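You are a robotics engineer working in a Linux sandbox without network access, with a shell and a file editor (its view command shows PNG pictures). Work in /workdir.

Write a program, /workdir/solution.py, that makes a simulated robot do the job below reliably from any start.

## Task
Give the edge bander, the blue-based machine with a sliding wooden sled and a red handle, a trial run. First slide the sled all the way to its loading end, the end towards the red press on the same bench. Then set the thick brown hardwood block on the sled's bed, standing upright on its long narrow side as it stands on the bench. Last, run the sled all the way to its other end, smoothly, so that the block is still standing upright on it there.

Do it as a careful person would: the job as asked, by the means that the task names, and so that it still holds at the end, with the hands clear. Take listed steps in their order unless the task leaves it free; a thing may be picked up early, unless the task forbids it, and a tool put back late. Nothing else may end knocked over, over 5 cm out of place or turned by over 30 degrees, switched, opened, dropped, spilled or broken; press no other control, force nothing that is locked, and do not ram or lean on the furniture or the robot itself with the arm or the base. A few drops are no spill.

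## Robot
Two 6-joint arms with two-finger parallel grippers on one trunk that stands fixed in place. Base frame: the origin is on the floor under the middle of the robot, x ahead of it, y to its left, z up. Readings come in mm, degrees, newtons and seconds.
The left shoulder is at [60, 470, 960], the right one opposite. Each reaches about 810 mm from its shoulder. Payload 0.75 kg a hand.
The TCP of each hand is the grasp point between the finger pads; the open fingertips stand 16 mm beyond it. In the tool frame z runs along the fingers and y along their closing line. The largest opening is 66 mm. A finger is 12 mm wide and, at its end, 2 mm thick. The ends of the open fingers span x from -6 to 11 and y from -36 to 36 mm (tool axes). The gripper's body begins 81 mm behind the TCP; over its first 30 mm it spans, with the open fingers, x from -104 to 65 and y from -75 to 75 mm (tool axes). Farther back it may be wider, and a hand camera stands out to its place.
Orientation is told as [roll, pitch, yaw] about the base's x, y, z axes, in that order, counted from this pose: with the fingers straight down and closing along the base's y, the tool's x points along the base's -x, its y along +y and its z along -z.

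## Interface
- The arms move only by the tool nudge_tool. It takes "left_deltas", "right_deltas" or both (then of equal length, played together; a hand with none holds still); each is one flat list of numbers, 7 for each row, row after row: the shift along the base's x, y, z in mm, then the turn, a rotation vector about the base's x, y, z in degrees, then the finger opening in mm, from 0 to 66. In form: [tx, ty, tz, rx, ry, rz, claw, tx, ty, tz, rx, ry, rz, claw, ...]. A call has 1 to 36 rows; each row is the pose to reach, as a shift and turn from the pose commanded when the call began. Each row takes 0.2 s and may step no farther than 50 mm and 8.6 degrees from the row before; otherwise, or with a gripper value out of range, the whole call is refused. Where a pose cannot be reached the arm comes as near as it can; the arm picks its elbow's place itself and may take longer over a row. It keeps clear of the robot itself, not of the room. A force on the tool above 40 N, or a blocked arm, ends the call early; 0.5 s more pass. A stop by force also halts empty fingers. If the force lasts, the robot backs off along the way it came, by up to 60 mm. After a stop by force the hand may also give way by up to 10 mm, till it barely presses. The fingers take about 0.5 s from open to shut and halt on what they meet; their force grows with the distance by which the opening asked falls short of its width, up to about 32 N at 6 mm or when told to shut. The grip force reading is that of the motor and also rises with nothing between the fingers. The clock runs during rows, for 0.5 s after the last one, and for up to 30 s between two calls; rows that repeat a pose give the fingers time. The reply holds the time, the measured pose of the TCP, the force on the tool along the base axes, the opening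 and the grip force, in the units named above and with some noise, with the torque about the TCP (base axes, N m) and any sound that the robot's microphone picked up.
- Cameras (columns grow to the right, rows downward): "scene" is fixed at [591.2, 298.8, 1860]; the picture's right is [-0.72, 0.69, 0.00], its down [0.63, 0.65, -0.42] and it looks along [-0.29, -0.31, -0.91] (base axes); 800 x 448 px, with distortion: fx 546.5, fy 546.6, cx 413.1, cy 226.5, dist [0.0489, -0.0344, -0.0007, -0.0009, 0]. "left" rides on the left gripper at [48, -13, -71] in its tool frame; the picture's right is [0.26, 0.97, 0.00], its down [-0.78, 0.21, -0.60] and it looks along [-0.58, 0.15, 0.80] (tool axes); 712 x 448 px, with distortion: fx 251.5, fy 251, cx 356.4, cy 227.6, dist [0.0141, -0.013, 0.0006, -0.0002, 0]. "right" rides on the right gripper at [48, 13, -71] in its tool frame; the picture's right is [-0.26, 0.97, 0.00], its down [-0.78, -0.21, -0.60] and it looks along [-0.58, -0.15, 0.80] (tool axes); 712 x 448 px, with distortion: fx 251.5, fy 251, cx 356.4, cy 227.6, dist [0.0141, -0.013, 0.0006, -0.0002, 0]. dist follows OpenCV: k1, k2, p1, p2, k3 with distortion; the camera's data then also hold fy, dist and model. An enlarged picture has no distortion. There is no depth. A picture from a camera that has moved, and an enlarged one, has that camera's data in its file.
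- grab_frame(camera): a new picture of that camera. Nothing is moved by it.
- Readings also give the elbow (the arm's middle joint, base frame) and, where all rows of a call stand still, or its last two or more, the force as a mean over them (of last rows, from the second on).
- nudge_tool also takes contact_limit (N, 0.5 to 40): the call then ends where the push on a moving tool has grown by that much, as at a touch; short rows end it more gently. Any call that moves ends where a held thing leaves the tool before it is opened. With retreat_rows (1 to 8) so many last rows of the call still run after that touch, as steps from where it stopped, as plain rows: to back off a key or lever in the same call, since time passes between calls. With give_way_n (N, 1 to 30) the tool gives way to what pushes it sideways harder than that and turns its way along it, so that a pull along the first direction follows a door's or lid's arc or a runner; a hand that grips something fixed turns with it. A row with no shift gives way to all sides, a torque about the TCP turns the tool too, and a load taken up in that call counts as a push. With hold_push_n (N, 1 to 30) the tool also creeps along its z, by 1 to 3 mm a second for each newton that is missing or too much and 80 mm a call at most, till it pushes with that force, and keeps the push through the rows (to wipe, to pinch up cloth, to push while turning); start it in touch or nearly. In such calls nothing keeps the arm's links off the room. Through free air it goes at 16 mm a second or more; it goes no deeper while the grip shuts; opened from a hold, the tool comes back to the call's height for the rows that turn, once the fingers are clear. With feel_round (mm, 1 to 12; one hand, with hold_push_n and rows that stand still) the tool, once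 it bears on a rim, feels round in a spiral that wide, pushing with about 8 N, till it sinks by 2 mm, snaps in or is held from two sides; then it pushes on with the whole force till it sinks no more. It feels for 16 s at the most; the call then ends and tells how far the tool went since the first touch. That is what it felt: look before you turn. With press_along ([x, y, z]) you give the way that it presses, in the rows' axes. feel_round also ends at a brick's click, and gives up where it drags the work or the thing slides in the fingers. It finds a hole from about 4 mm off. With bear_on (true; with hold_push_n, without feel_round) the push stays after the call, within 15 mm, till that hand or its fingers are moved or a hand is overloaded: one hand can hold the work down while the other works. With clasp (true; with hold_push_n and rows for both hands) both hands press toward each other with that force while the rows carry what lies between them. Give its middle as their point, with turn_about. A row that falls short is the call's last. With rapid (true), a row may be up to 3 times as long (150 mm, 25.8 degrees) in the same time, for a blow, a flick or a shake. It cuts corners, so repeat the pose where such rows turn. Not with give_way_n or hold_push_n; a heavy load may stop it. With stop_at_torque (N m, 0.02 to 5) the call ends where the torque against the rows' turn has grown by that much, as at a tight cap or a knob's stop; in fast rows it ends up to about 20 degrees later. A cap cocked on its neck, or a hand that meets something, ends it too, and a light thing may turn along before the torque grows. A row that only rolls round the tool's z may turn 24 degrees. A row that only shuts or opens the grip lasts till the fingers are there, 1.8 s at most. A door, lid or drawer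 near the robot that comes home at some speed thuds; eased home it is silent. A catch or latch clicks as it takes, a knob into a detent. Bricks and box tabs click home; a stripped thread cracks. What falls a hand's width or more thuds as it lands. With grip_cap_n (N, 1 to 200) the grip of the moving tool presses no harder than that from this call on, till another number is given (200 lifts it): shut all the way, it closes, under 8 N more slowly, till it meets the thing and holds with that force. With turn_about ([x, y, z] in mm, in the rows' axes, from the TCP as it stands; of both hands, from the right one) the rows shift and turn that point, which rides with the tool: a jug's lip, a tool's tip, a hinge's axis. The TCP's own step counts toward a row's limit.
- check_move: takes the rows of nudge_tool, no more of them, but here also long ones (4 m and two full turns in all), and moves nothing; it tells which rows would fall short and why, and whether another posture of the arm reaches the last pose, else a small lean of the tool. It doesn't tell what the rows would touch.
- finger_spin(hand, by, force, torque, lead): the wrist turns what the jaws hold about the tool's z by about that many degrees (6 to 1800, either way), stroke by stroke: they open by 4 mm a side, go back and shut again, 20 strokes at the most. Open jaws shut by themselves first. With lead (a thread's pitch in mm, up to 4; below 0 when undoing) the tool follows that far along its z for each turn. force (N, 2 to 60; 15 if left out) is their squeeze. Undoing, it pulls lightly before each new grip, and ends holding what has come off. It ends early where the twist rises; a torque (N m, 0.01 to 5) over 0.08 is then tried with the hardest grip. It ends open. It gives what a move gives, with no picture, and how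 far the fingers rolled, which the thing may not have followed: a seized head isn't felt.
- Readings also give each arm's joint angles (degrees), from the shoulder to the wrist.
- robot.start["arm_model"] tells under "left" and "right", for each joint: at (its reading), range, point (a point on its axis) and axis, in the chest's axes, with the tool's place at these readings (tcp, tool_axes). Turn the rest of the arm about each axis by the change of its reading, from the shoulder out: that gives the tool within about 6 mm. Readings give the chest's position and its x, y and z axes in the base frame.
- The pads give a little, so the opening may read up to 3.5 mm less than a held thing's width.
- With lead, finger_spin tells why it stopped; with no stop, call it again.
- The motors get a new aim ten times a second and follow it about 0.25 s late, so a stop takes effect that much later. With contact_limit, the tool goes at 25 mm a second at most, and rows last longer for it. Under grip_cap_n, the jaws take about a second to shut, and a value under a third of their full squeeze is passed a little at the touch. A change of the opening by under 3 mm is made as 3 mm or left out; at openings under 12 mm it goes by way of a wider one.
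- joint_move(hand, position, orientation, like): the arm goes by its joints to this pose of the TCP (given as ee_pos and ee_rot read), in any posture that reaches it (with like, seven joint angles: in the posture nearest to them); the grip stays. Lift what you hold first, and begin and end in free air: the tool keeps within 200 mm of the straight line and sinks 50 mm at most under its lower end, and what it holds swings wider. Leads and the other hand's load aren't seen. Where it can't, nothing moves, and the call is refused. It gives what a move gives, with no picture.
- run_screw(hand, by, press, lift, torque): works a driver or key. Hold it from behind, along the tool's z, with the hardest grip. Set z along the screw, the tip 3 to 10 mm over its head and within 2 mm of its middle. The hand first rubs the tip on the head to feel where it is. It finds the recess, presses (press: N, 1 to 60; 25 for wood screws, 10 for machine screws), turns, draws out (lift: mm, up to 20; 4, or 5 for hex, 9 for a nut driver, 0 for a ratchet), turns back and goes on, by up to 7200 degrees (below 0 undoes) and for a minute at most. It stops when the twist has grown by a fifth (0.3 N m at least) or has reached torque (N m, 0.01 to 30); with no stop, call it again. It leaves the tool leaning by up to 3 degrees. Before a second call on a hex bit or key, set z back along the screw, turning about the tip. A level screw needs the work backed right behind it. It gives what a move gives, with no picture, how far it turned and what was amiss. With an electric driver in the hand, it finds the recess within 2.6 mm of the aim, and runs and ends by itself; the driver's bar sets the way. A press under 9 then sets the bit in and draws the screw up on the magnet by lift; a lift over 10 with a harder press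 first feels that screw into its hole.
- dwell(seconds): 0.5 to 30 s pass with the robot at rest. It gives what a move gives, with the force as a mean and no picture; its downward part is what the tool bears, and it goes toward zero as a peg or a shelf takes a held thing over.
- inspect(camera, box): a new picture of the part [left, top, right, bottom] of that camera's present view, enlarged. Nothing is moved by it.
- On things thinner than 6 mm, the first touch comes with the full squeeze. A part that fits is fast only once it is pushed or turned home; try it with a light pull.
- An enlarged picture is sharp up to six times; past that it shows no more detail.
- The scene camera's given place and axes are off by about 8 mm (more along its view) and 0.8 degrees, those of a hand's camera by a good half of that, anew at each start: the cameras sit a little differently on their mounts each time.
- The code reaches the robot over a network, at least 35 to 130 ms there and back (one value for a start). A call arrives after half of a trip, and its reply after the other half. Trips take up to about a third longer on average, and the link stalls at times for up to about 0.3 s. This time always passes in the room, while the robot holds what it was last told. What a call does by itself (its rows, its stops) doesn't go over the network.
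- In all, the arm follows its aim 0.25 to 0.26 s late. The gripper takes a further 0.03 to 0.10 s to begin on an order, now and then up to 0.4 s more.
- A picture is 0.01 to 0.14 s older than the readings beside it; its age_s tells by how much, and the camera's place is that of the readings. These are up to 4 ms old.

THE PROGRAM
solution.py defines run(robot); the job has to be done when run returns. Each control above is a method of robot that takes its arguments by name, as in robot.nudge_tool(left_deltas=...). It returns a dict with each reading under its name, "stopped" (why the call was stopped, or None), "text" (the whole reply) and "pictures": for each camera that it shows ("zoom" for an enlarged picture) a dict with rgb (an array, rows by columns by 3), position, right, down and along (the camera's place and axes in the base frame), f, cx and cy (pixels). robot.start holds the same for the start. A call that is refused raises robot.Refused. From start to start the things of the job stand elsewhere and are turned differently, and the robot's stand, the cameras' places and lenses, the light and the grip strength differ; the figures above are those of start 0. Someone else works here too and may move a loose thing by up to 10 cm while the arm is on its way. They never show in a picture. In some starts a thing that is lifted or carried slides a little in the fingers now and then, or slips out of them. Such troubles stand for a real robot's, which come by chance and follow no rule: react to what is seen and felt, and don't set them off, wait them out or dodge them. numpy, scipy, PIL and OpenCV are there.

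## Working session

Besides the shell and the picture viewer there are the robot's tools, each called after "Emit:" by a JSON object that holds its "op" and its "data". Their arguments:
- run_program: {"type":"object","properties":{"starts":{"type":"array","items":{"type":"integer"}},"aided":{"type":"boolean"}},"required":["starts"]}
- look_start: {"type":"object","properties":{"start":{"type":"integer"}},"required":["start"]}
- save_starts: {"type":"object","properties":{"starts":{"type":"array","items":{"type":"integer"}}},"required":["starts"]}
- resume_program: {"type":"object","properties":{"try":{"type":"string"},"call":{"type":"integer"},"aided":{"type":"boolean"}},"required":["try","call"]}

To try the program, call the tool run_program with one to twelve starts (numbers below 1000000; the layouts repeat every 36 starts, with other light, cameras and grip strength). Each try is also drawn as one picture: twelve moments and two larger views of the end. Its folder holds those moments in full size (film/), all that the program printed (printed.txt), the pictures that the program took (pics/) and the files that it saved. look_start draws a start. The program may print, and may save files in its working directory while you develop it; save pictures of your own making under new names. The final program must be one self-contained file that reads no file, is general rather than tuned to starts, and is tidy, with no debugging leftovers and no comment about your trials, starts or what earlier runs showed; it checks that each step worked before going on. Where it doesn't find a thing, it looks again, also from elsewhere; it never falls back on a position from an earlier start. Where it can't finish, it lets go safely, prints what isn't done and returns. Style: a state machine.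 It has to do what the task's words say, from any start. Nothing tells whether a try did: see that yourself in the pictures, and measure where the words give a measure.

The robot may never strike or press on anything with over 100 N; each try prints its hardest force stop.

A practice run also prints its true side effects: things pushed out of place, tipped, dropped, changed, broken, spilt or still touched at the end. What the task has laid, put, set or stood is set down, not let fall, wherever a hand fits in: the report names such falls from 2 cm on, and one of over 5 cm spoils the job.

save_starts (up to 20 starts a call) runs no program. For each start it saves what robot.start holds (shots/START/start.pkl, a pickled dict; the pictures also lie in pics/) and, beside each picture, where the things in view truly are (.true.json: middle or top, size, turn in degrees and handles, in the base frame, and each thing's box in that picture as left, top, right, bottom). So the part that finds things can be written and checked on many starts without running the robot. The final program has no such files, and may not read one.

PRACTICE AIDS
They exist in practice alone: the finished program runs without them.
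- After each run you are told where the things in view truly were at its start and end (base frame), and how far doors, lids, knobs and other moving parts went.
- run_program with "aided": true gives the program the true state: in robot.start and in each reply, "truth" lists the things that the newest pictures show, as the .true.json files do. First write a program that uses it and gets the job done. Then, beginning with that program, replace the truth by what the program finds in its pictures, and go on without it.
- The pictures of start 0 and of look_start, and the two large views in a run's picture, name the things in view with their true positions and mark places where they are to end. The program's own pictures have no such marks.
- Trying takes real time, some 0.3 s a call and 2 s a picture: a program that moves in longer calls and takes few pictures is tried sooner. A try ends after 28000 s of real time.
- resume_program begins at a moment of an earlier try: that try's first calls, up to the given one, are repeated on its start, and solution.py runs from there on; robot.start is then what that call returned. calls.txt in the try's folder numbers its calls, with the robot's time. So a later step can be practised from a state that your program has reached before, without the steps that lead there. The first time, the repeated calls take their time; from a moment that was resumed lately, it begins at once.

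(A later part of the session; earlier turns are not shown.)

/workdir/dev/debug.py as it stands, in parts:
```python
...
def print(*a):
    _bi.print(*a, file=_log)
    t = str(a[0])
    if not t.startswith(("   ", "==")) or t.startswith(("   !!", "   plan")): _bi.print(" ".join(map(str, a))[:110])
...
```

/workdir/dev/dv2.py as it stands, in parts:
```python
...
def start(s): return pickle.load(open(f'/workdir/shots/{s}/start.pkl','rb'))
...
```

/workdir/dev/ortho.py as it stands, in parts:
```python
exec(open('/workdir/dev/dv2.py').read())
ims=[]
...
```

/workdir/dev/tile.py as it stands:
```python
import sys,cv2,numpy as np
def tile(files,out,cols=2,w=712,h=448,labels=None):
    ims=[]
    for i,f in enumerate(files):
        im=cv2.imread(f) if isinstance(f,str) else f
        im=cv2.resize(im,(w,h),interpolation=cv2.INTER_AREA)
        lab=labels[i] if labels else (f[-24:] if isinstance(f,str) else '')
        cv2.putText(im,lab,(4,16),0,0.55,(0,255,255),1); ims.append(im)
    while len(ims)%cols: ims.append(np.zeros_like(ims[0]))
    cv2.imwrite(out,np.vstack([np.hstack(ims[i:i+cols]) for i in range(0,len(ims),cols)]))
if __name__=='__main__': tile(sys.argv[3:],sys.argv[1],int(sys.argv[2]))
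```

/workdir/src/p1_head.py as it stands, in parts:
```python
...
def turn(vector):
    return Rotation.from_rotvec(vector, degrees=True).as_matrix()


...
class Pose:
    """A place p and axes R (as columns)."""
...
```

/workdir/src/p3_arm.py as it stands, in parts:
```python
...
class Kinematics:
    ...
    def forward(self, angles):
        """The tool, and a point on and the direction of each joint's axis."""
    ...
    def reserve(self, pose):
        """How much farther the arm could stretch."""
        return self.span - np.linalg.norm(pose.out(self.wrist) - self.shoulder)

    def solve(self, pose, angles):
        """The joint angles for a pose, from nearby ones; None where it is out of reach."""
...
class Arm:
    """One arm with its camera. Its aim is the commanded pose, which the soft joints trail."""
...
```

```bash
cd /workdir; sed -n '/== FIND_BLOCK/,/== GRIP_BLOCK/p' runs/009_start4/log.txt | grep -v "find_block\] q=0.[0-5]" | cut -c1-170 | head -40; for s in 2 6 26; do echo "--- $s"; grep -B4 -A3 '!!' runs/009_start$s/log.txt | grep -v '!!' | cut -c1-170; done
```

```text
== FIND_BLOCK t=35.8
   pic 07scene TRUE block [349.0, 234.0, 892.0] yaw -80.0 tilt 0 sled [392.0, -60.0, 916.0] s=0.0
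   fit block [find_block] q=0.62 sh=1.00 p=[356.7 229.  888.9] yaw=98.8 tilt=0.0 d=[ 0.3 -3.  -2.7] eye=[0. 0. 0.]
   t=42.2 L n=9 p=[ 325.1  246.9 1072.7] lag=[-0.9  2.7  2.7] r=[-0.3  0.2  0. ] F=[-2.4  4.4 -6.8] w=66.0 g=0.1 q=[44 -8 97 -7 82 42]
   pic 08left TRUE block [349.0, 234.0, 892.0] yaw -80.0 tilt 0 sled [392.0, -60.0, 916.0] s=0.0
   fit block [find_block] q=0.97 sh=1.00 p=[345.3 237.9 886.6] yaw=101.4 tilt=0.0 d=[13.4  5.6 -5. ] eye=[ 2.7 -4.4  0. ]
   fit block [find_block] q=0.97 sh=1.00 p=[345.3 237.9 886.6] yaw=101.5 tilt=0.0 d=[12.8  5.5 -5. ] eye=[ 2.6 -4.4 -0. ]
== APPROACH_BLOCK t=42.2
   plan a=101 lean 55 tgt [104.   10.   36.5] gate [-45.  180.    5.5] g[15.  18.5]
   t=51.4 L n=16 p=[ 335.3  292.7 1056.3] lag=[0.9 0.9 4.7] r=[-0.4  1.7 -0.1] F=[ 6.1 -3.5  1.8] w=66.0 g=0.1 q=[ 25 -11 105  13  80 -55]
   pic 09left TRUE block [349.0, 234.0, 892.0] yaw -80.0 tilt 0 sled [392.0, -60.0, 916.0] s=0.0
   fit block [see_block] q=1.00 sh=1.00 p=[348.8 230.5 892.7] yaw=101.2 tilt=0.0 d=[ 3.4 -7.5  6.1] eye=[ 3.5 -3.3 -0. ]
   t=54.9 L n=13 p=[338.5 274.4 978. ] lag=[-0.6  0.7  9.6] r=[-0.2  0.2 -1.2] F=[ 1.3 -2.9  5.4] w=66.0 g=0.0 q=[   6   -8  136   70   60 -115]
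   pic 10left TRUE block [349.0, 234.0, 892.0] yaw -80.0 tilt 0 sled [392.0, -60.0, 916.0] s=0.0
   fit block [see_block] q=0.67 sh=0.73 p=[365.9 233.4 897.7] yaw=100.3 tilt=0.0 d=[17.1  2.9  5. ] eye=[7.  2.5 0. ]
   fit block [find_block] q=0.67 sh=0.75 p=[373.9 227.8 894.2] yaw=98.4 tilt=0.0 d=[-11.7  25.9   2.6] eye=[7.9 0.3 0. ]
   fit block [find_block] q=0.66 sh=0.75 p=[374.1 227.6 894. ] yaw=98.3 tilt=0.0 d=[-12.   26.2   2.4] eye=[ 8.   0.3 -0. ]
   t=60.5 L n=6 p=[ 337.8  275.9 1016.5] lag=[-1.3  2.2 -1.9] r=[-0.2  2.4 -1. ] F=[ 2.6 -0.8 -9.5] w=66.0 g=0.1 q=[   6  -12  131   65   65 -104]
== FIND_BLOCK t=60.5
   pic 11scene TRUE block [349.0, 234.0, 892.0] yaw -80.0 tilt 0 sled [392.0, -60.0, 916.0] s=0.0
   fit block [find_block] q=0.75 sh=1.00 p=[356.6 228.7 888.7] yaw=98.8 tilt=0.0 d=[ 0.4 -3.3 -2.9] eye=[0. 0. 0.]
   fit block [find_block] q=0.75 sh=1.00 p=[356.6 228.7 888.7] yaw=98.8 tilt=0.0 d=[ 1.  -3.2 -2.9] eye=[0. 0. 0.]
== APPROACH_BLOCK t=60.5
   plan a=99 lean 55 tgt [104.   10.   36.5] gate [-45.  180.    7.6] g[15.  18.5]
   t=70.5 L n=11 p=[ 345.6  286.1 1060.3] lag=[-2.5  3.1  6.6] r=[-0.7  1.5 -0.3] F=[-9.8  5.5 -7.9] w=66.0 g=0.1 q=[ 25  -9 101  14  80 -58]
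   pic 12left TRUE block [349.0, 234.0, 892.0] yaw -80.0 tilt 0 sled [392.0, -60.0, 916.0] s=0.0
   fit block [see_block] q=0.99 sh=1.00 p=[348.3 229.9 893.2] yaw=101.2 tilt=0.0 d=[-8.3  1.3  4.5] eye=[ 3.3 -3.2 -0. ]
   t=74.0 L n=13 p=[341.1 271.9 977.7] lag=[-1.   0.9 10.6] r=[-0.4  0.2 -1. ] F=[ 0.4 -1.8  6.2] w=66.0 g=0.1 q=[   7   -8  135   70   60 -114]
   pic 13left TRUE block [349.0, 234.0, 892.0] yaw -80.0 tilt 0 sled [392.0, -60.0, 916.0] s=0.0
   fit block [see_block] q=0.89 sh=0.70 p=[364.8 236.7 902.2] yaw=102.7 tilt=0.0 d=[16.5  6.7  9. ] eye=[ 5.2 -0.5 -0. ]
== APPROACH_BLOCK t=74.0
   plan a=103 lean 55 tgt [104.   10.   36.5] gate [-45.  180.   21.1] g[15.  18.5]
   t=80.8 L n=14 p=[ 350.8  293.4 1073.7] lag=[-2.   3.1  6.5] r=[-0.8  1.4 -0.2] F=[-10.    4.3  -7.2] w=66.0 g=0.0 q=[ 23  -9  99  14  82 -55]
   pic 14left TRUE block [349.0, 234.0, 892.0] yaw -80.0 tilt 0 sled [392.0, -60.0, 916.0] s=0.0
   fit block [see_block] q=0.94 sh=1.00 p=[350.5 221.1 899.7] yaw=100.8 tilt=0.0 d=[-14.3 -15.6  -2.5] eye=[ 0.7 -3.9 -0. ]
== APPROACH_BLOCK t=80.8
   plan a=101 lean 55 tgt [104.   10.   36.5] gate [-45.  180.   18.6] g[15.  18.5]
   t=85.2 L n=5 p=[ 340.   276.8 1073. ] lag=[-0.2  1.7  8.3] r=[-0.7  1.6 -0.3] F=[ 4.1 -1.3  6.4] w=66.0 g=0.0 q=[ 27  -9  99  13  82 -53]
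   pic 15left TRUE block [349.0, 234.0, 892.0] yaw -80.0 tilt 0 sled [392.0, -60.0, 916.0] s=0.0
   fit block [see_block] q=0.89 sh=0.88 p=[347.  221.4 899.1] yaw=101.0 tilt=0.0 d=[-3.5  0.3 -0.6] eye=[-0.1 -3.1  0. ]
--- 2
== SET_BLOCK t=76.5
   pic 10right TRUE block [497.0, -67.0, 971.0] yaw 89.0 tilt 3 sled [392.0, -60.0, 916.0] s=0.3
   fit sled [see_load] q=0.87 sh=0.75 p=[393.8 -61.9 916. ] yaw=-0.7 tilt=0.0 d=[0. 0. 0.] eye=[ 0.1 -0.8  1.3]
   fit block [see_load] q=0.80 sh=0.92 p=[502.1 -68.6 969. ] yaw=88.1 tilt=2.7 d=[  4.8 -14.4 -11.1] eye=[0. 0. 0.]
   t=78.6 L n=7 p=[498.4 -33.7 984.4] lag=[  4.4  -8.7 -53.1] r=[ 5.   4.3 -1.4] F=[-26.4  22.   -9.2] w=39.6 g=25.0 q=[ 39  55  27  38  73 -54] FAILED
   t=80.7 L n=8 p=[492.7 -26.1 980.6] lag=[ -0.4  -4.5 -30.2] r=[ 2.2  1.6 -0.6] F=[ 2.8 -1.6  1.8] w=39.6 g=24.7 q=[ 38  50  38  40  68 -58] FAILED
   pic 11right TRUE block [490.0, -54.0, 953.0] yaw 89.0 tilt 0 sled [392.0, -61.0, 916.0] s=0.5
   fit sled [see_load] q=0.85 sh=0.76 p=[393.8 -61.9 916. ] yaw=-0.7 tilt=0.0 d=[0. 0. 0.] eye=[ 0.1 -0.8  1.4]
--- 6
== SET_BLOCK t=69.3
   pic 10right TRUE block [547.0, 5.0, 992.0] yaw 96.0 tilt 0 sled [442.0, -10.0, 916.0] s=0.0
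   fit sled [see_load] q=0.89 sh=0.79 p=[442.5 -12.  913.6] yaw=-0.7 tilt=0.0 d=[0. 0. 0.] eye=[ 3.4  2.7 -5. ]
   fit block [see_load] q=0.77 sh=0.87 p=[551.3   3.3 985.8] yaw=95.6 tilt=0.7 d=[ 4.3 -1.4 -4. ] eye=[0. 0. 0.]
   t=71.4 L n=6 p=[543.8  23.7 973.4] lag=[  1.    2.3 -38.1] r=[ 3.   3.9 -1.8] F=[-10.1   6.1  -1.7] w=39.7 g=32.8 q=[ 33  49  40  36  66 -55] FAILED
   t=73.6 L n=8 p=[544.5  23.  970.6] lag=[  2.6  -1.  -31.9] r=[ 1.7  2.3 -0.1] F=[ 31.2 -20.2  -2.5] w=39.7 g=33.3 q=[ 33  48  42  37  64 -55]
   t=74.7 L n=8 p=[543.8  24.6 975.7] lag=[  4.6  -0.4 -58.6] r=[ 3.5  4.1 -0.2] F=[-26.6  17.   -8.6] w=39.7 g=33.0 q=[ 33  48  42  36  64 -55] FAILED
   pic 11right TRUE block [545.0, 9.0, 959.0] yaw 97.0 tilt 2 sled [442.0, -10.0, 916.0] s=0.2
   fit sled [see_load] q=0.89 sh=0.79 p=[442.5 -12.  913.6] yaw=-0.7 tilt=0.0 d=[0. 0. 0.] eye=[ 3.4  2.7 -4.9]
--- 26
   fit block [see_load] q=0.80 sh=0.94 p=[544.  -41.3 983.3] yaw=97.9 tilt=4.0 d=[-1.3 -1.5  1.9] eye=[0. 0. 0.]
   t=121.6 L n=7 p=[545.6 -26.7 967. ] lag=[ -0.4   0.4 -19.2] r=[ 0.7  3.2 -1.1] F=[ 8.  -5.1 -1.7] w=39.7 g=21.4 q=[ 36  52  40  46  55 -68]
   t=123.4 L n=6 p=[544.1 -25.9 967.1] lag=[ -0.5  -0.2 -28.5] r=[ 1.2  3.8 -1.1] F=[ 30.9 -21.7  -1.4] w=39.7 g=20.8 q=[ 36  52  41  46  54 -69]
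   t=125.2 L n=6 p=[544.2 -25.2 967.6] lag=[ -0.4  -0.1 -37.3] r=[ 2.2  3.9 -1.3] F=[ 29.1 -20.5  -4.1] w=39.7 g=21.6 q=[ 36  51  41  45  54 -69]
   t=126.6 L n=6 p=[543.9 -24.2 967.8] lag=[ -0.7   0.9 -45.9] r=[ 3.4  3.9 -1.4] F=[-21.8  15.8  -5.3] w=39.7 g=21.2 q=[ 36  51  42  45  54 -69] FAILED
   t=128.0 L n=4 p=[543.9 -24.2 967.6] lag=[0.  0.  2.8] r=[ 0.1 -0.2 -0.2] F=[11.5 -6.9  4.1] w=39.7 g=21.0 q=[ 36  51  42  45  54 -69]
   t=129.4 L n=4 p=[544.1 -24.7 967.4] lag=[ 0.2 -0.5  5.6] r=[-0.3 -0.2 -0.2] F=[13.8 -9.   6.3] w=39.7 g=21.3 q=[ 36  51  42  45  54 -69]
```

```bash
cd /workdir; R=runs/009_start4; python dev/tile.py dev/t.png 2 $R/f09left_block.jpg $R/f10left_block.jpg $R/f13left_block.jpg $R/f14left_block.jpg; grep -E "see_block|TRUE|plan" $R/log.txt | sed -n 14,60p | grep -v TRUE | cut -c1-150; grep -E "WATCH|see_sled|watch_bed" $R/log.txt | head -5 | cut -c1-150
```

```text
   plan a=99 lean 55 tgt [104.   10.   36.5] gate [-45.  180.    7.6] g[15.  18.5]
   fit block [see_block] q=0.99 sh=1.00 p=[348.3 229.9 893.2] yaw=101.2 tilt=0.0 d=[-8.3  1.3  4.5] eye=[ 3.3 -3.2 -0. ]
   fit block [see_block] q=0.89 sh=0.70 p=[364.8 236.7 902.2] yaw=102.7 tilt=0.0 d=[16.5  6.7  9. ] eye=[ 5.2 -0.5 -0. ]
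   plan a=103 lean 55 tgt [104.   10.   36.5] gate [-45.  180.   21.1] g[15.  18.5]
   fit block [see_block] q=0.94 sh=1.00 p=[350.5 221.1 899.7] yaw=100.8 tilt=0.0 d=[-14.3 -15.6  -2.5] eye=[ 0.7 -3.9 -0. ]
   plan a=101 lean 55 tgt [104.   10.   36.5] gate [-45.  180.   18.6] g[15.  18.5]
   fit block [see_block] q=0.89 sh=0.88 p=[347.  221.4 899.1] yaw=101.0 tilt=0.0 d=[-3.5  0.3 -0.6] eye=[-0.1 -3.1  0. ]
   fit block [see_block] q=0.84 sh=0.68 p=[362.2 236.1 901.3] yaw=102.4 tilt=0.0 d=[15.2 14.7  2.2] eye=[ 5.1 -0.4 -0. ]
   plan a=102 lean 55 tgt [104.   10.   36.5] gate [-45.  180.   20.2] g[15.  18.5]
   fit block [see_block] q=0.86 sh=1.00 p=[348.1 225.8 900. ] yaw=100.9 tilt=0.0 d=[-14.1 -10.3  -1.3] eye=[ 2.  -3.1  0. ]
   fit block [see_block] q=0.97 sh=0.67 p=[361.9 237.6 902.9] yaw=103.1 tilt=0.0 d=[13.8 11.8  2.9] eye=[ 4.8 -0.6 -0. ]
   plan a=103 lean 55 tgt [104.   10.   36.5] gate [-45.  180.   21.8] g[15.  18.5]
   fit block [see_block] q=0.87 sh=1.00 p=[349.2 222.6 900.8] yaw=100.9 tilt=0.0 d=[-12.7 -15.1  -2.1] eye=[ 1.1 -3.5 -0. ]
   plan a=101 lean 55 tgt [104.   10.   36.5] gate [-45.  180.   19.7] g[15.  18.5]
   fit block [see_block] q=0.89 sh=0.94 p=[347.8 220.8 899.4] yaw=101.1 tilt=0.0 d=[-1.4 -1.7 -1.3] eye=[-0.2 -3.3  0. ]
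   fit block [see_block] q=0.80 sh=0.72 p=[360.5 222.9 903.3] yaw=104.5 tilt=0.0 d=[12.7  2.   3.9] eye=[ 1.9  2.4 -0. ]
   fit sled [see_sled] q=0.92 sh=0.73 p=[ 396.8 -186.8  914.2] yaw=-0.4 tilt=0.0 d=[ 8.8 -7.8  9.1] eye=[1.4 0.1 2.7]
   fit sled [see_sled] q=0.90 sh=0.74 p=[ 396.9 -186.1  914.2] yaw=-0.4 tilt=0.0 d=[ 0.1  0.7 -0.1] eye=[1.2 0.  2.3]
   fit sled [see_sled] q=0.95 sh=0.73 p=[397.7 -66.3 915.1] yaw=-0.4 tilt=0.0 d=[-0.1  0.   0.9] eye=[1.4 0.7 2.9]
== WATCH_BED t=32.4
   fit sled [watch_bed] q=0.95 sh=1.00 p=[397.7 -66.3 915.1] yaw=-0.4 tilt=0.0 d=[0. 0. 0.] eye=[-0.5 -0.3  0.1]
```

View /workdir/dev/t.png

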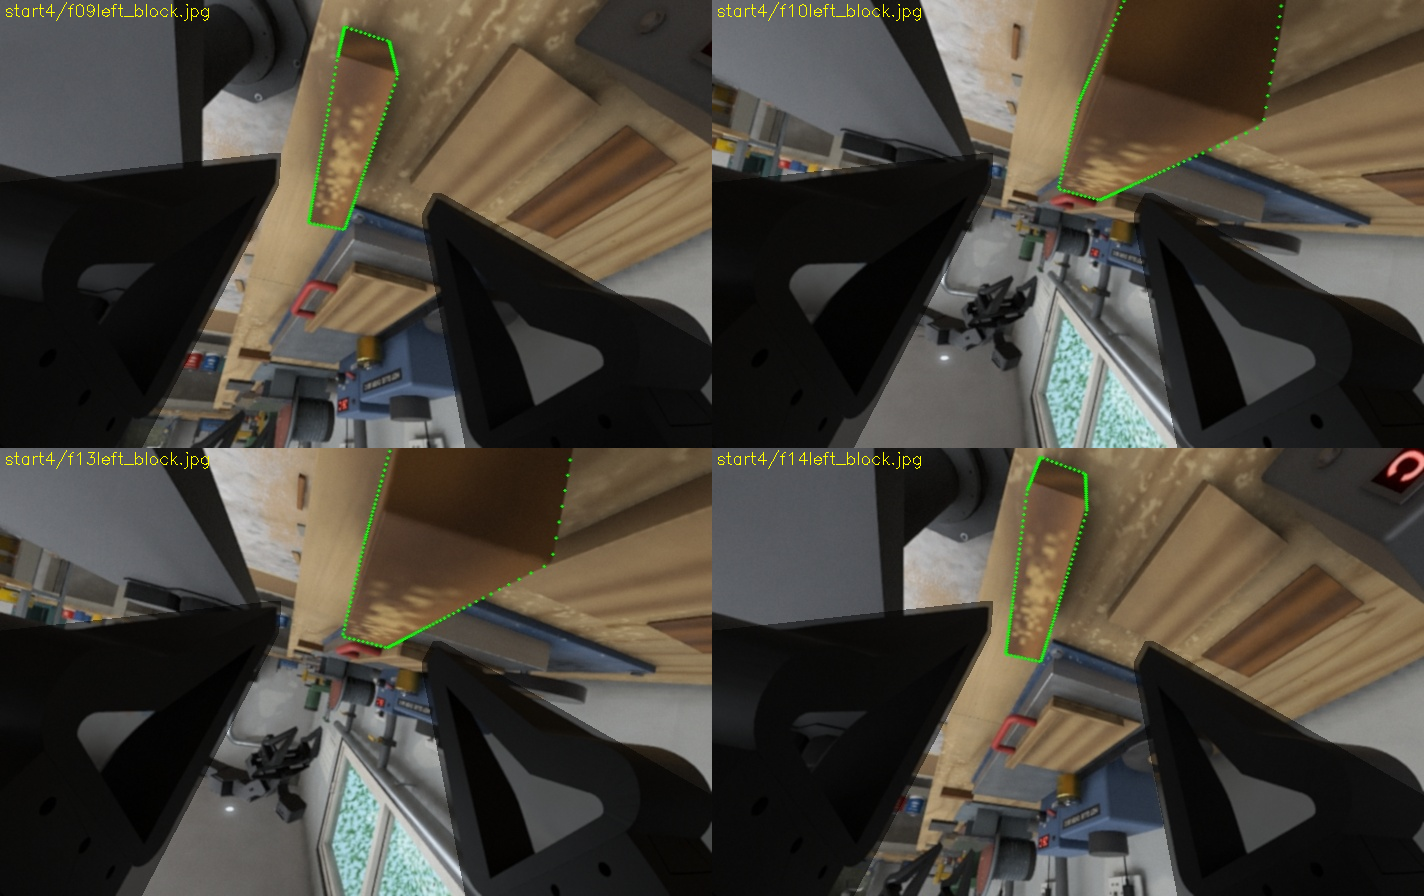

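```bash
cd /workdir; for d in runs/009*; do echo "$d $(grep plan $d/log.txt | tail -1 | cut -c9-22)"; tac $d/log.txt | sed -n '/== RELEASE_BLOCK/,/== CARRY_BLOCK/p' | tac | awk '/== CARRY/{n=0} {a[n++]=$0} END{for(i=0;i<n;i++)print a[i]}' | python -c "
import sys,re
o=''
for l in sys.stdin:
    if l.startswith('=='): o+=' |'+l[3:6]
    m=re.search(r' L n=.*? p=\[(.*?)\] lag=\[(.*?)\]',l)
    if m: o+=' %.0f/%.0f'%(float(m[1].split()[2]),float(m[2].split()[2]))
    m=re.search(r'TRUE block \[(.*?)\] yaw \S+ tilt (\d+)',l)
    if m: o+=' <T%.0f t%s'%(float(m[1].split(',')[2])-952.5,m[2])
    m=re.search(r'fit block.* q=(\S+).*p=\[(.*?)\].*tilt=(\S+)',l)
    if m: o+=' S%.0f t%.0f>'%(float(m[2].split()[2])-952.5,float(m[3]))
print('   ',o)
"; done
```

```text
runs/009_start13 a=68 lean 50 t
     |CAR 921/-17 941/-17 944/-14 1004/-20 1017/-11 1004/-17 |SET <T40 t3 S36 t2> 974/-38 992/-42 <T28 t1 S24 t2> 978/2 977/4 976/6 971/4 970/6 966/6 965/7 964/9 964/12 |REL
runs/009_start14 a=50 lean 60 t
     |CAR 918/-20 945/-21 953/-14 1004/-21 1021/-11 1015/-6 |SET <T34 t4 S31 t3> 981/-37 1006/-42 <T28 t3 S24 t3> 992/1 990/2 990/6 986/4 985/6 986/10 985/12 |REL
runs/009_start19 a=285 lean 60 
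     |CAR 992/-18 1017/-18 1016/-20 1026/-10 1017/-10 |SET <T42 t3 S42 t3> 1007/-10 <T32 t1 S33 t1> 987/-10 984/-10 984/-7 979/-9 976/-8 975/-7 975/-4 |REL
runs/009_start2 a=183 lean 50 
     |CAR 986/-15 1011/-15 1019/-7 999/-20 1022/-8 988/-31 1035/-7 985/-33 1030/-14 999/-27 |SET <T18 t3 S16 t3> 984/-53 981/-30 <T0 t0 S-2 t2> 981/-12 981/-24 985/-31 987/-37 985/-36 981/-37 981/-34 981/-31 981/-28 |REL
runs/009_start25 a=90 lean 55 t
     |CAR 991/-13 1013/-12 1012/-12 |SET <T44 t1 S42 t1> 1004/-10 <T34 t1 S34 t1> 977/-15 976/-21 977/-26 978/-30 979/-26 975/-27 974/-25 |REL
runs/009_start26 a=95 lean 55 t
     |CAR 923/-14 947/-12 957/-1 997/-16 1012/-16 1019/-9 |SET <T54 t4 S51 t4> 997/-10 <T32 t0 S31 t4> 967/-19 967/-28 968/-37 968/-46 968/3 967/6 967/8 |REL
runs/009_start3 a=97 lean 35 t
     |CAR 932/-8 949/-9 961/2 1003/-11 1016/-12 1023/-6 |SET <T44 t1 S42 t2> 992/-26 1002/-36 1013/-35 <T36 t1 S36 t2> 991/-32 988/-32 988/-29 983/-30 982/-29 981/-27 980/-24 |REL
runs/009_start4 a=101 lean 55 
     |CAR 936/-7 952/-9 965/2 993/-16 1010/-16 1019/-8 1013/-6 |SET <T30 t6 S26 t3> 1015/-7 <T32 t3 S28 t1> 998/-5 997/-3 992/-5 990/-4 988/-3 986/-2 984/-1 984/2 984/4 |REL
runs/009_start5 a=82 lean 35 t
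     |CAR 929/-7 944/-7 948/-5 1005/-12 1018/-6 |SET <T58 t4 S56 t4> 966/-33 989/-38 <T30 t1 S30 t3> 975/-33 972/-32 971/-30 969/-30 965/-30 963/-30 962/-27 962/-24 |REL
runs/009_start6 a=92 lean 45 t
     |CAR 915/-17 938/-19 943/-15 1005/-18 1018/-9 1008/-9 |SET <T40 t0 S33 t1> 973/-38 971/-32 976/-59 <T6 t2 S1 t5> 970/-12 971/-23 975/-30 983/-28 979/-29 978/-28 978/-24 976/-24 |REL
runs/009_start7 a=82 lean 40 t
     |CAR 926/-12 946/-12 951/-8 1006/-14 1019/-8 |SET <T50 t2 S50 t0> 1000/-9 <T32 t1 S32 t2> 969/-19 970/-30 972/-37 977/-40 979/5 978/7 976/7 |REL
runs/009_start9 a=72 lean 55 t
     |CAR 924/-14 944/-15 950/-10 1007/-15 1017/-11 |SET <T36 t5 S33 t4> 1013/-12 <T32 t2 S29 t1> 996/-9 996/-6 994/-6 989/-7 988/-5 983/-7 983/-4 982/-2 982/1 |REL
```

```bash
cd /workdir; export OMP_NUM_THREADS=1; cat > dev/play1.py <<'E'
exec(open('/workdir/dev/dv2.py').read())
import re
a=Arm(None,'left',dict(start(0))); K=a.joints
num=lambda t:np.array(t.replace('-',' -').split(),float)
for d in sys.argv[1:]:
    prev=None; rows=[]
    for l in open(d+'/log.txt'):
        m=re.search(r' L n=(\d+) p=\[(.*?)\] lag=\[(.*?)\] r=\[(.*?)\] F=.* w=(\S+) g=(\S+) q=\[(.*?)\]',l)
        if not m: continue
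        q=num(m[7]); T=K.forward(q)[0]
        aim=Pose(T.p-num(m[3]),turn(-num(m[4]))@T.R)
        qc=q.copy()
        for _ in range(8):
            tool,points,axes=K.forward(qc); miss=np.r_[aim.p-tool.p,200*cv2.Rodrigues(aim.R@tool.R.T)[0].ravel()]
            qc=qc+np.degrees(np.linalg.solve(np.vstack([np.cross(axes,tool.p-points).T,200*axes.T]),miss))
        if prev is not None: print('H' if 35<float(m[5])<45 else ' ',num(m[2]),'move',np.rint(qc-prev).astype(int),'lagq',q-qc,'res %.0f'%K.reserve(aim))
        prev=qc
E
python dev/play1.py runs/009_start2 runs/009_start14 | cut -c1-130
```

```text
  [ 395.8  216.  1062. ] move [  3  14 -18  16   4 -22] lagq [-0.5 -0.9  0.1  0.4  0.3 -0.6] res 124
  [404.5 218.4 973.8] move [ 10  -1  30 -43 -29  47] lagq [-0.4 -1.7  0.2  0.6 -0.2 -1.4] res 235
  [432.2 233.1 906.9] move [ -4   9   3 -12  -8  16] lagq [-0.2 -2.2  0.9  0.  -0.8 -1.1] res 249
H [432.4 233.8 906. ] move [ 0  1  0 -1  1  0] lagq [-0.2 -2.   1.  -0.3 -0.6 -0.5] res 249
H [430.5 235.6 986. ] move [  0 -11  -9  16  10 -23] lagq [-0.4  0.8  1.2  0.9 -0.7 -1.3] res 211
H [ 432.9  232.2 1011. ] move [ 0 -3 -1 -1  0  1] lagq [-0.2  0.9  1.2  0.7 -0.5 -0.9] res 207
H [ 499.4  -35.4 1019. ] move [  -9   56  -93   88   24 -137] lagq [-0.3  0.6 -0.3  0.4  1.5  0.6] res 1
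H [499.6 -35.4 998.6] move [ 0 -1  4  0 -1 -2] lagq [-0.6  1.6 -0.   0.6  1.7  0.3] res 2
H [ 498.   -36.9 1022.3] move [ 0  0 -2  0  0  1] lagq [-0.6  2.1 -3.1  0.5  3.   1.5] res 1
H [499.1 -38.4 988.3] move [ 0 -1  3 -1 -1 -1] lagq [-0.6  2.2  1.   1.1  0.9 -0.5] res 2
H [ 496.3  -35.  1034.6] move [ 0  2 -9 -1  5  4] lagq [-0.6 -0.1  1.2  0.9  1.4 -0.1] res -0
H [499.7 -38.6 985.2] move [ 0 -1  7  1 -4 -3] lagq [-0.5  1.8  1.9  0.8  0.6 -0.3] res 1
H [ 496.8  -36.7 1029.7] move [ 0  0 -5 -1  3  2] lagq [-0.5  1.6 -1.   0.7  2.   0.4] res -1
H [497.9 -38.3 998.8] move [ 0  0  5  1 -1 -2] lagq [-0.4  3.7 -3.   0.5  3.1  1.1] res 1
H [498.4 -33.7 984.4] move [ -1 -12  21   4  -9  -8] lagq [  0.5  10.9 -12.7  -2.8   7.1   4.8] res 19
H [492.7 -26.1 980.6] move [-1  2  0  0  1  0] lagq [ 0.5  3.5 -1.8 -1.   0.8  0.5] res 19
H [493.5 -26.8 980.6] move [ 1  1  0 -2 -1  1] lagq [-0.   1.7 -1.1  0.4  0.6  0.3] res 19
H [493.5 -25.7 980.7] move [ 0 -1  0 -1  0  0] lagq [ 0.1  2.9 -1.6 -0.1  0.9  0.6] res 20
H [494.8 -24.4 985.1] move [ 0 -2  0  1  0  0] lagq [ 0.1  3.5 -1.5 -0.6  0.9  0.5] res 20
H [493.8 -24.3 987.1] move [ 0 -1  1  1  0  0] lagq [ 0.1  4.  -1.7 -0.9  1.2  0.7] res 21
H [494.3 -24.5 984.8] move [ 0  0  0  0 -1  0] lagq [ 0.1  4.  -1.8 -1.1  1.1  0.9] res 21
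H [494.3 -24.3 980.8] move [ 0  0  1  0  0 -1] lagq [ 0.1  4.2 -2.  -1.2  1.2  0.8] res 23
H [494.7 -24.3 980.7] move [ 0  0  0  0 -1  0] lagq [-0.   4.1 -2.2 -0.7  1.3  0.9] res 23
H [494.7 -24.4 980.7] move [ 0  0  1  1  0 -1] lagq [-0.   4.  -2.5 -0.7  1.5  1.1] res 25
H [494.8 -24.6 980.7] move [ 0  0  0  0 -1  0] lagq [-0.   3.8 -2.6 -0.5  1.4  1.2] res 25
  [494.5 -24.8 977.1] move [0 0 0 0 1 0] lagq [ 0.   3.8 -1.9 -0.5  0.9  0.9] res 26
  [ 493.3    6.9 1039.6] move [-3 -5 -7 -2 11  5] lagq [ 0.3  4.1  0.7 -0.4 -0.2 -0.1] res 17
  [ 271.8  429.7 1164.5] move [-25 -64  64 -38  30  66] lagq [ 1.9  1.6 -8.1 -2.3  5.5 -1. ] res 181
  [ 434.4  248.6 1064.3] move [ -7   2  -4  30  -8 -92] lagq [-0.7 -0.4 -0.2  1.4  1.4 -1.1] res 142
  [ 447.   192.1 1059.2] move [  1  26 -38  11  36 -72] lagq [-0.3  1.8 -3.3  0.6  3.6  1. ] res 40
  [429.8 175.6 976.8] move [-11   6  23  41  -6 -23] lagq [ 0.1  0.4 -1.7 -0.3  2.   1.4] res 96
  [415.  159.8 915. ] move [  2   3   9   3 -10  -7] lagq [-0.3  0.  -1.4 -0.9  2.4  1.3] res 122
H [415.  159.4 915.1] move [0 0 0 1 0 0] lagq [-0.3  0.  -1.3 -0.7  2.4  1.4] res 122
H [411.4 160.  918.2] move [ 0 -3 -1 -1  2  4] lagq [-0.2  3.  -0.6 -0.7  1.7  1. ] res 120
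H [415.8 158.4 945.2] move [ 0 -3 -2  0  1  0] lagq [-0.1  3.  -0.6 -0.9  1.7  1.2] res 114
H [399.4 133.9 952.6] move [  8 -21  36  34 -43  -3] lagq [-0.8  1.9 -0.8 -3.1  1.9  2.6] res 248
H [ 398.3  135.3 1004. ] move [  1  -6  -5 -14   0  19] lagq [-0.9  2.3  0.1 -1.3  2.1  0.8] res 227
H [ 549.   -28.  1020.6] move [  7  42 -68 -25   4  37] lagq [-0.4  1.4 -1.4 -0.8  2.2  1.3] res 27
H [ 546.6  -28.5 1015.3] move [0 1 0 1 1 0] lagq [-0.3  1.4 -1.9 -0.3  2.2  0.6] res 27
H [549.6 -25.9 980.8] move [ 0 -3  7  5 -5 -3] lagq [-0.4  4.  -1.9 -0.6  2.6  0.9] res 40
H [ 550.5  -24.3 1006.5] move [ 0 -2 -1  0 -1  0] lagq [-0.5  3.9 -1.1 -0.6  2.1  0.8] res 38
H [547.7 -24.5 992.2] move [ 1  3  3  1 -1 -5] lagq [-0.  -0.2  0.1  0.1  0.1 -0.2] res 43
H [546.9 -24.4 989.6] move [0 0 1 1 0 0] lagq [ 0.  -0.4  0.5  0.4 -0.  -0.5] res 45
H [547.2 -24.7 990.4] move [ 0  0  0  0  0 -1] lagq [ 0.  -0.6  0.2  0.1  0.  -0.2] res 45
H [546.1 -24.  985.7] move [ 0  0  0  0 -1  0] lagq [ 0.  -0.7  0.8  0.6 -0.  -0.8] res 46
H [546.  -24.2 985.2] move [0 0 0 0 0 0] lagq [ 0.  -0.9  0.7  0.5  0.  -0.6] res 46
H [546.  -24.4 986. ] move [ 0  0  0  1  0 -1] lagq [ 0.1 -1.2  0.6  0.5 -0.  -0.6] res 46
H [545.9 -24.4 985.3] move [ 0  0  0  0  0 -1] lagq [ 0.1 -1.4  0.6  0.3 -0.  -0.5] res 46
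  [545.4 -24.5 986.1] move [ 0 -1  0  0  0  1] lagq [ 0.1 -1.4  0.5  0.5  0.1 -0.3] res 47
  [ 547.2    7.9 1063.6] move [-3 -8  1 -6  6  8] lagq [ 0.   0.3 -2.1 -0.3  0.8  1.3] res 48
  [ 270.2  428.  1173.3] move [-22 -63  45 -58  57  85] lagq [ 2.2  1.6 -9.9 -1.9  6.7 -1. ] res 180
```

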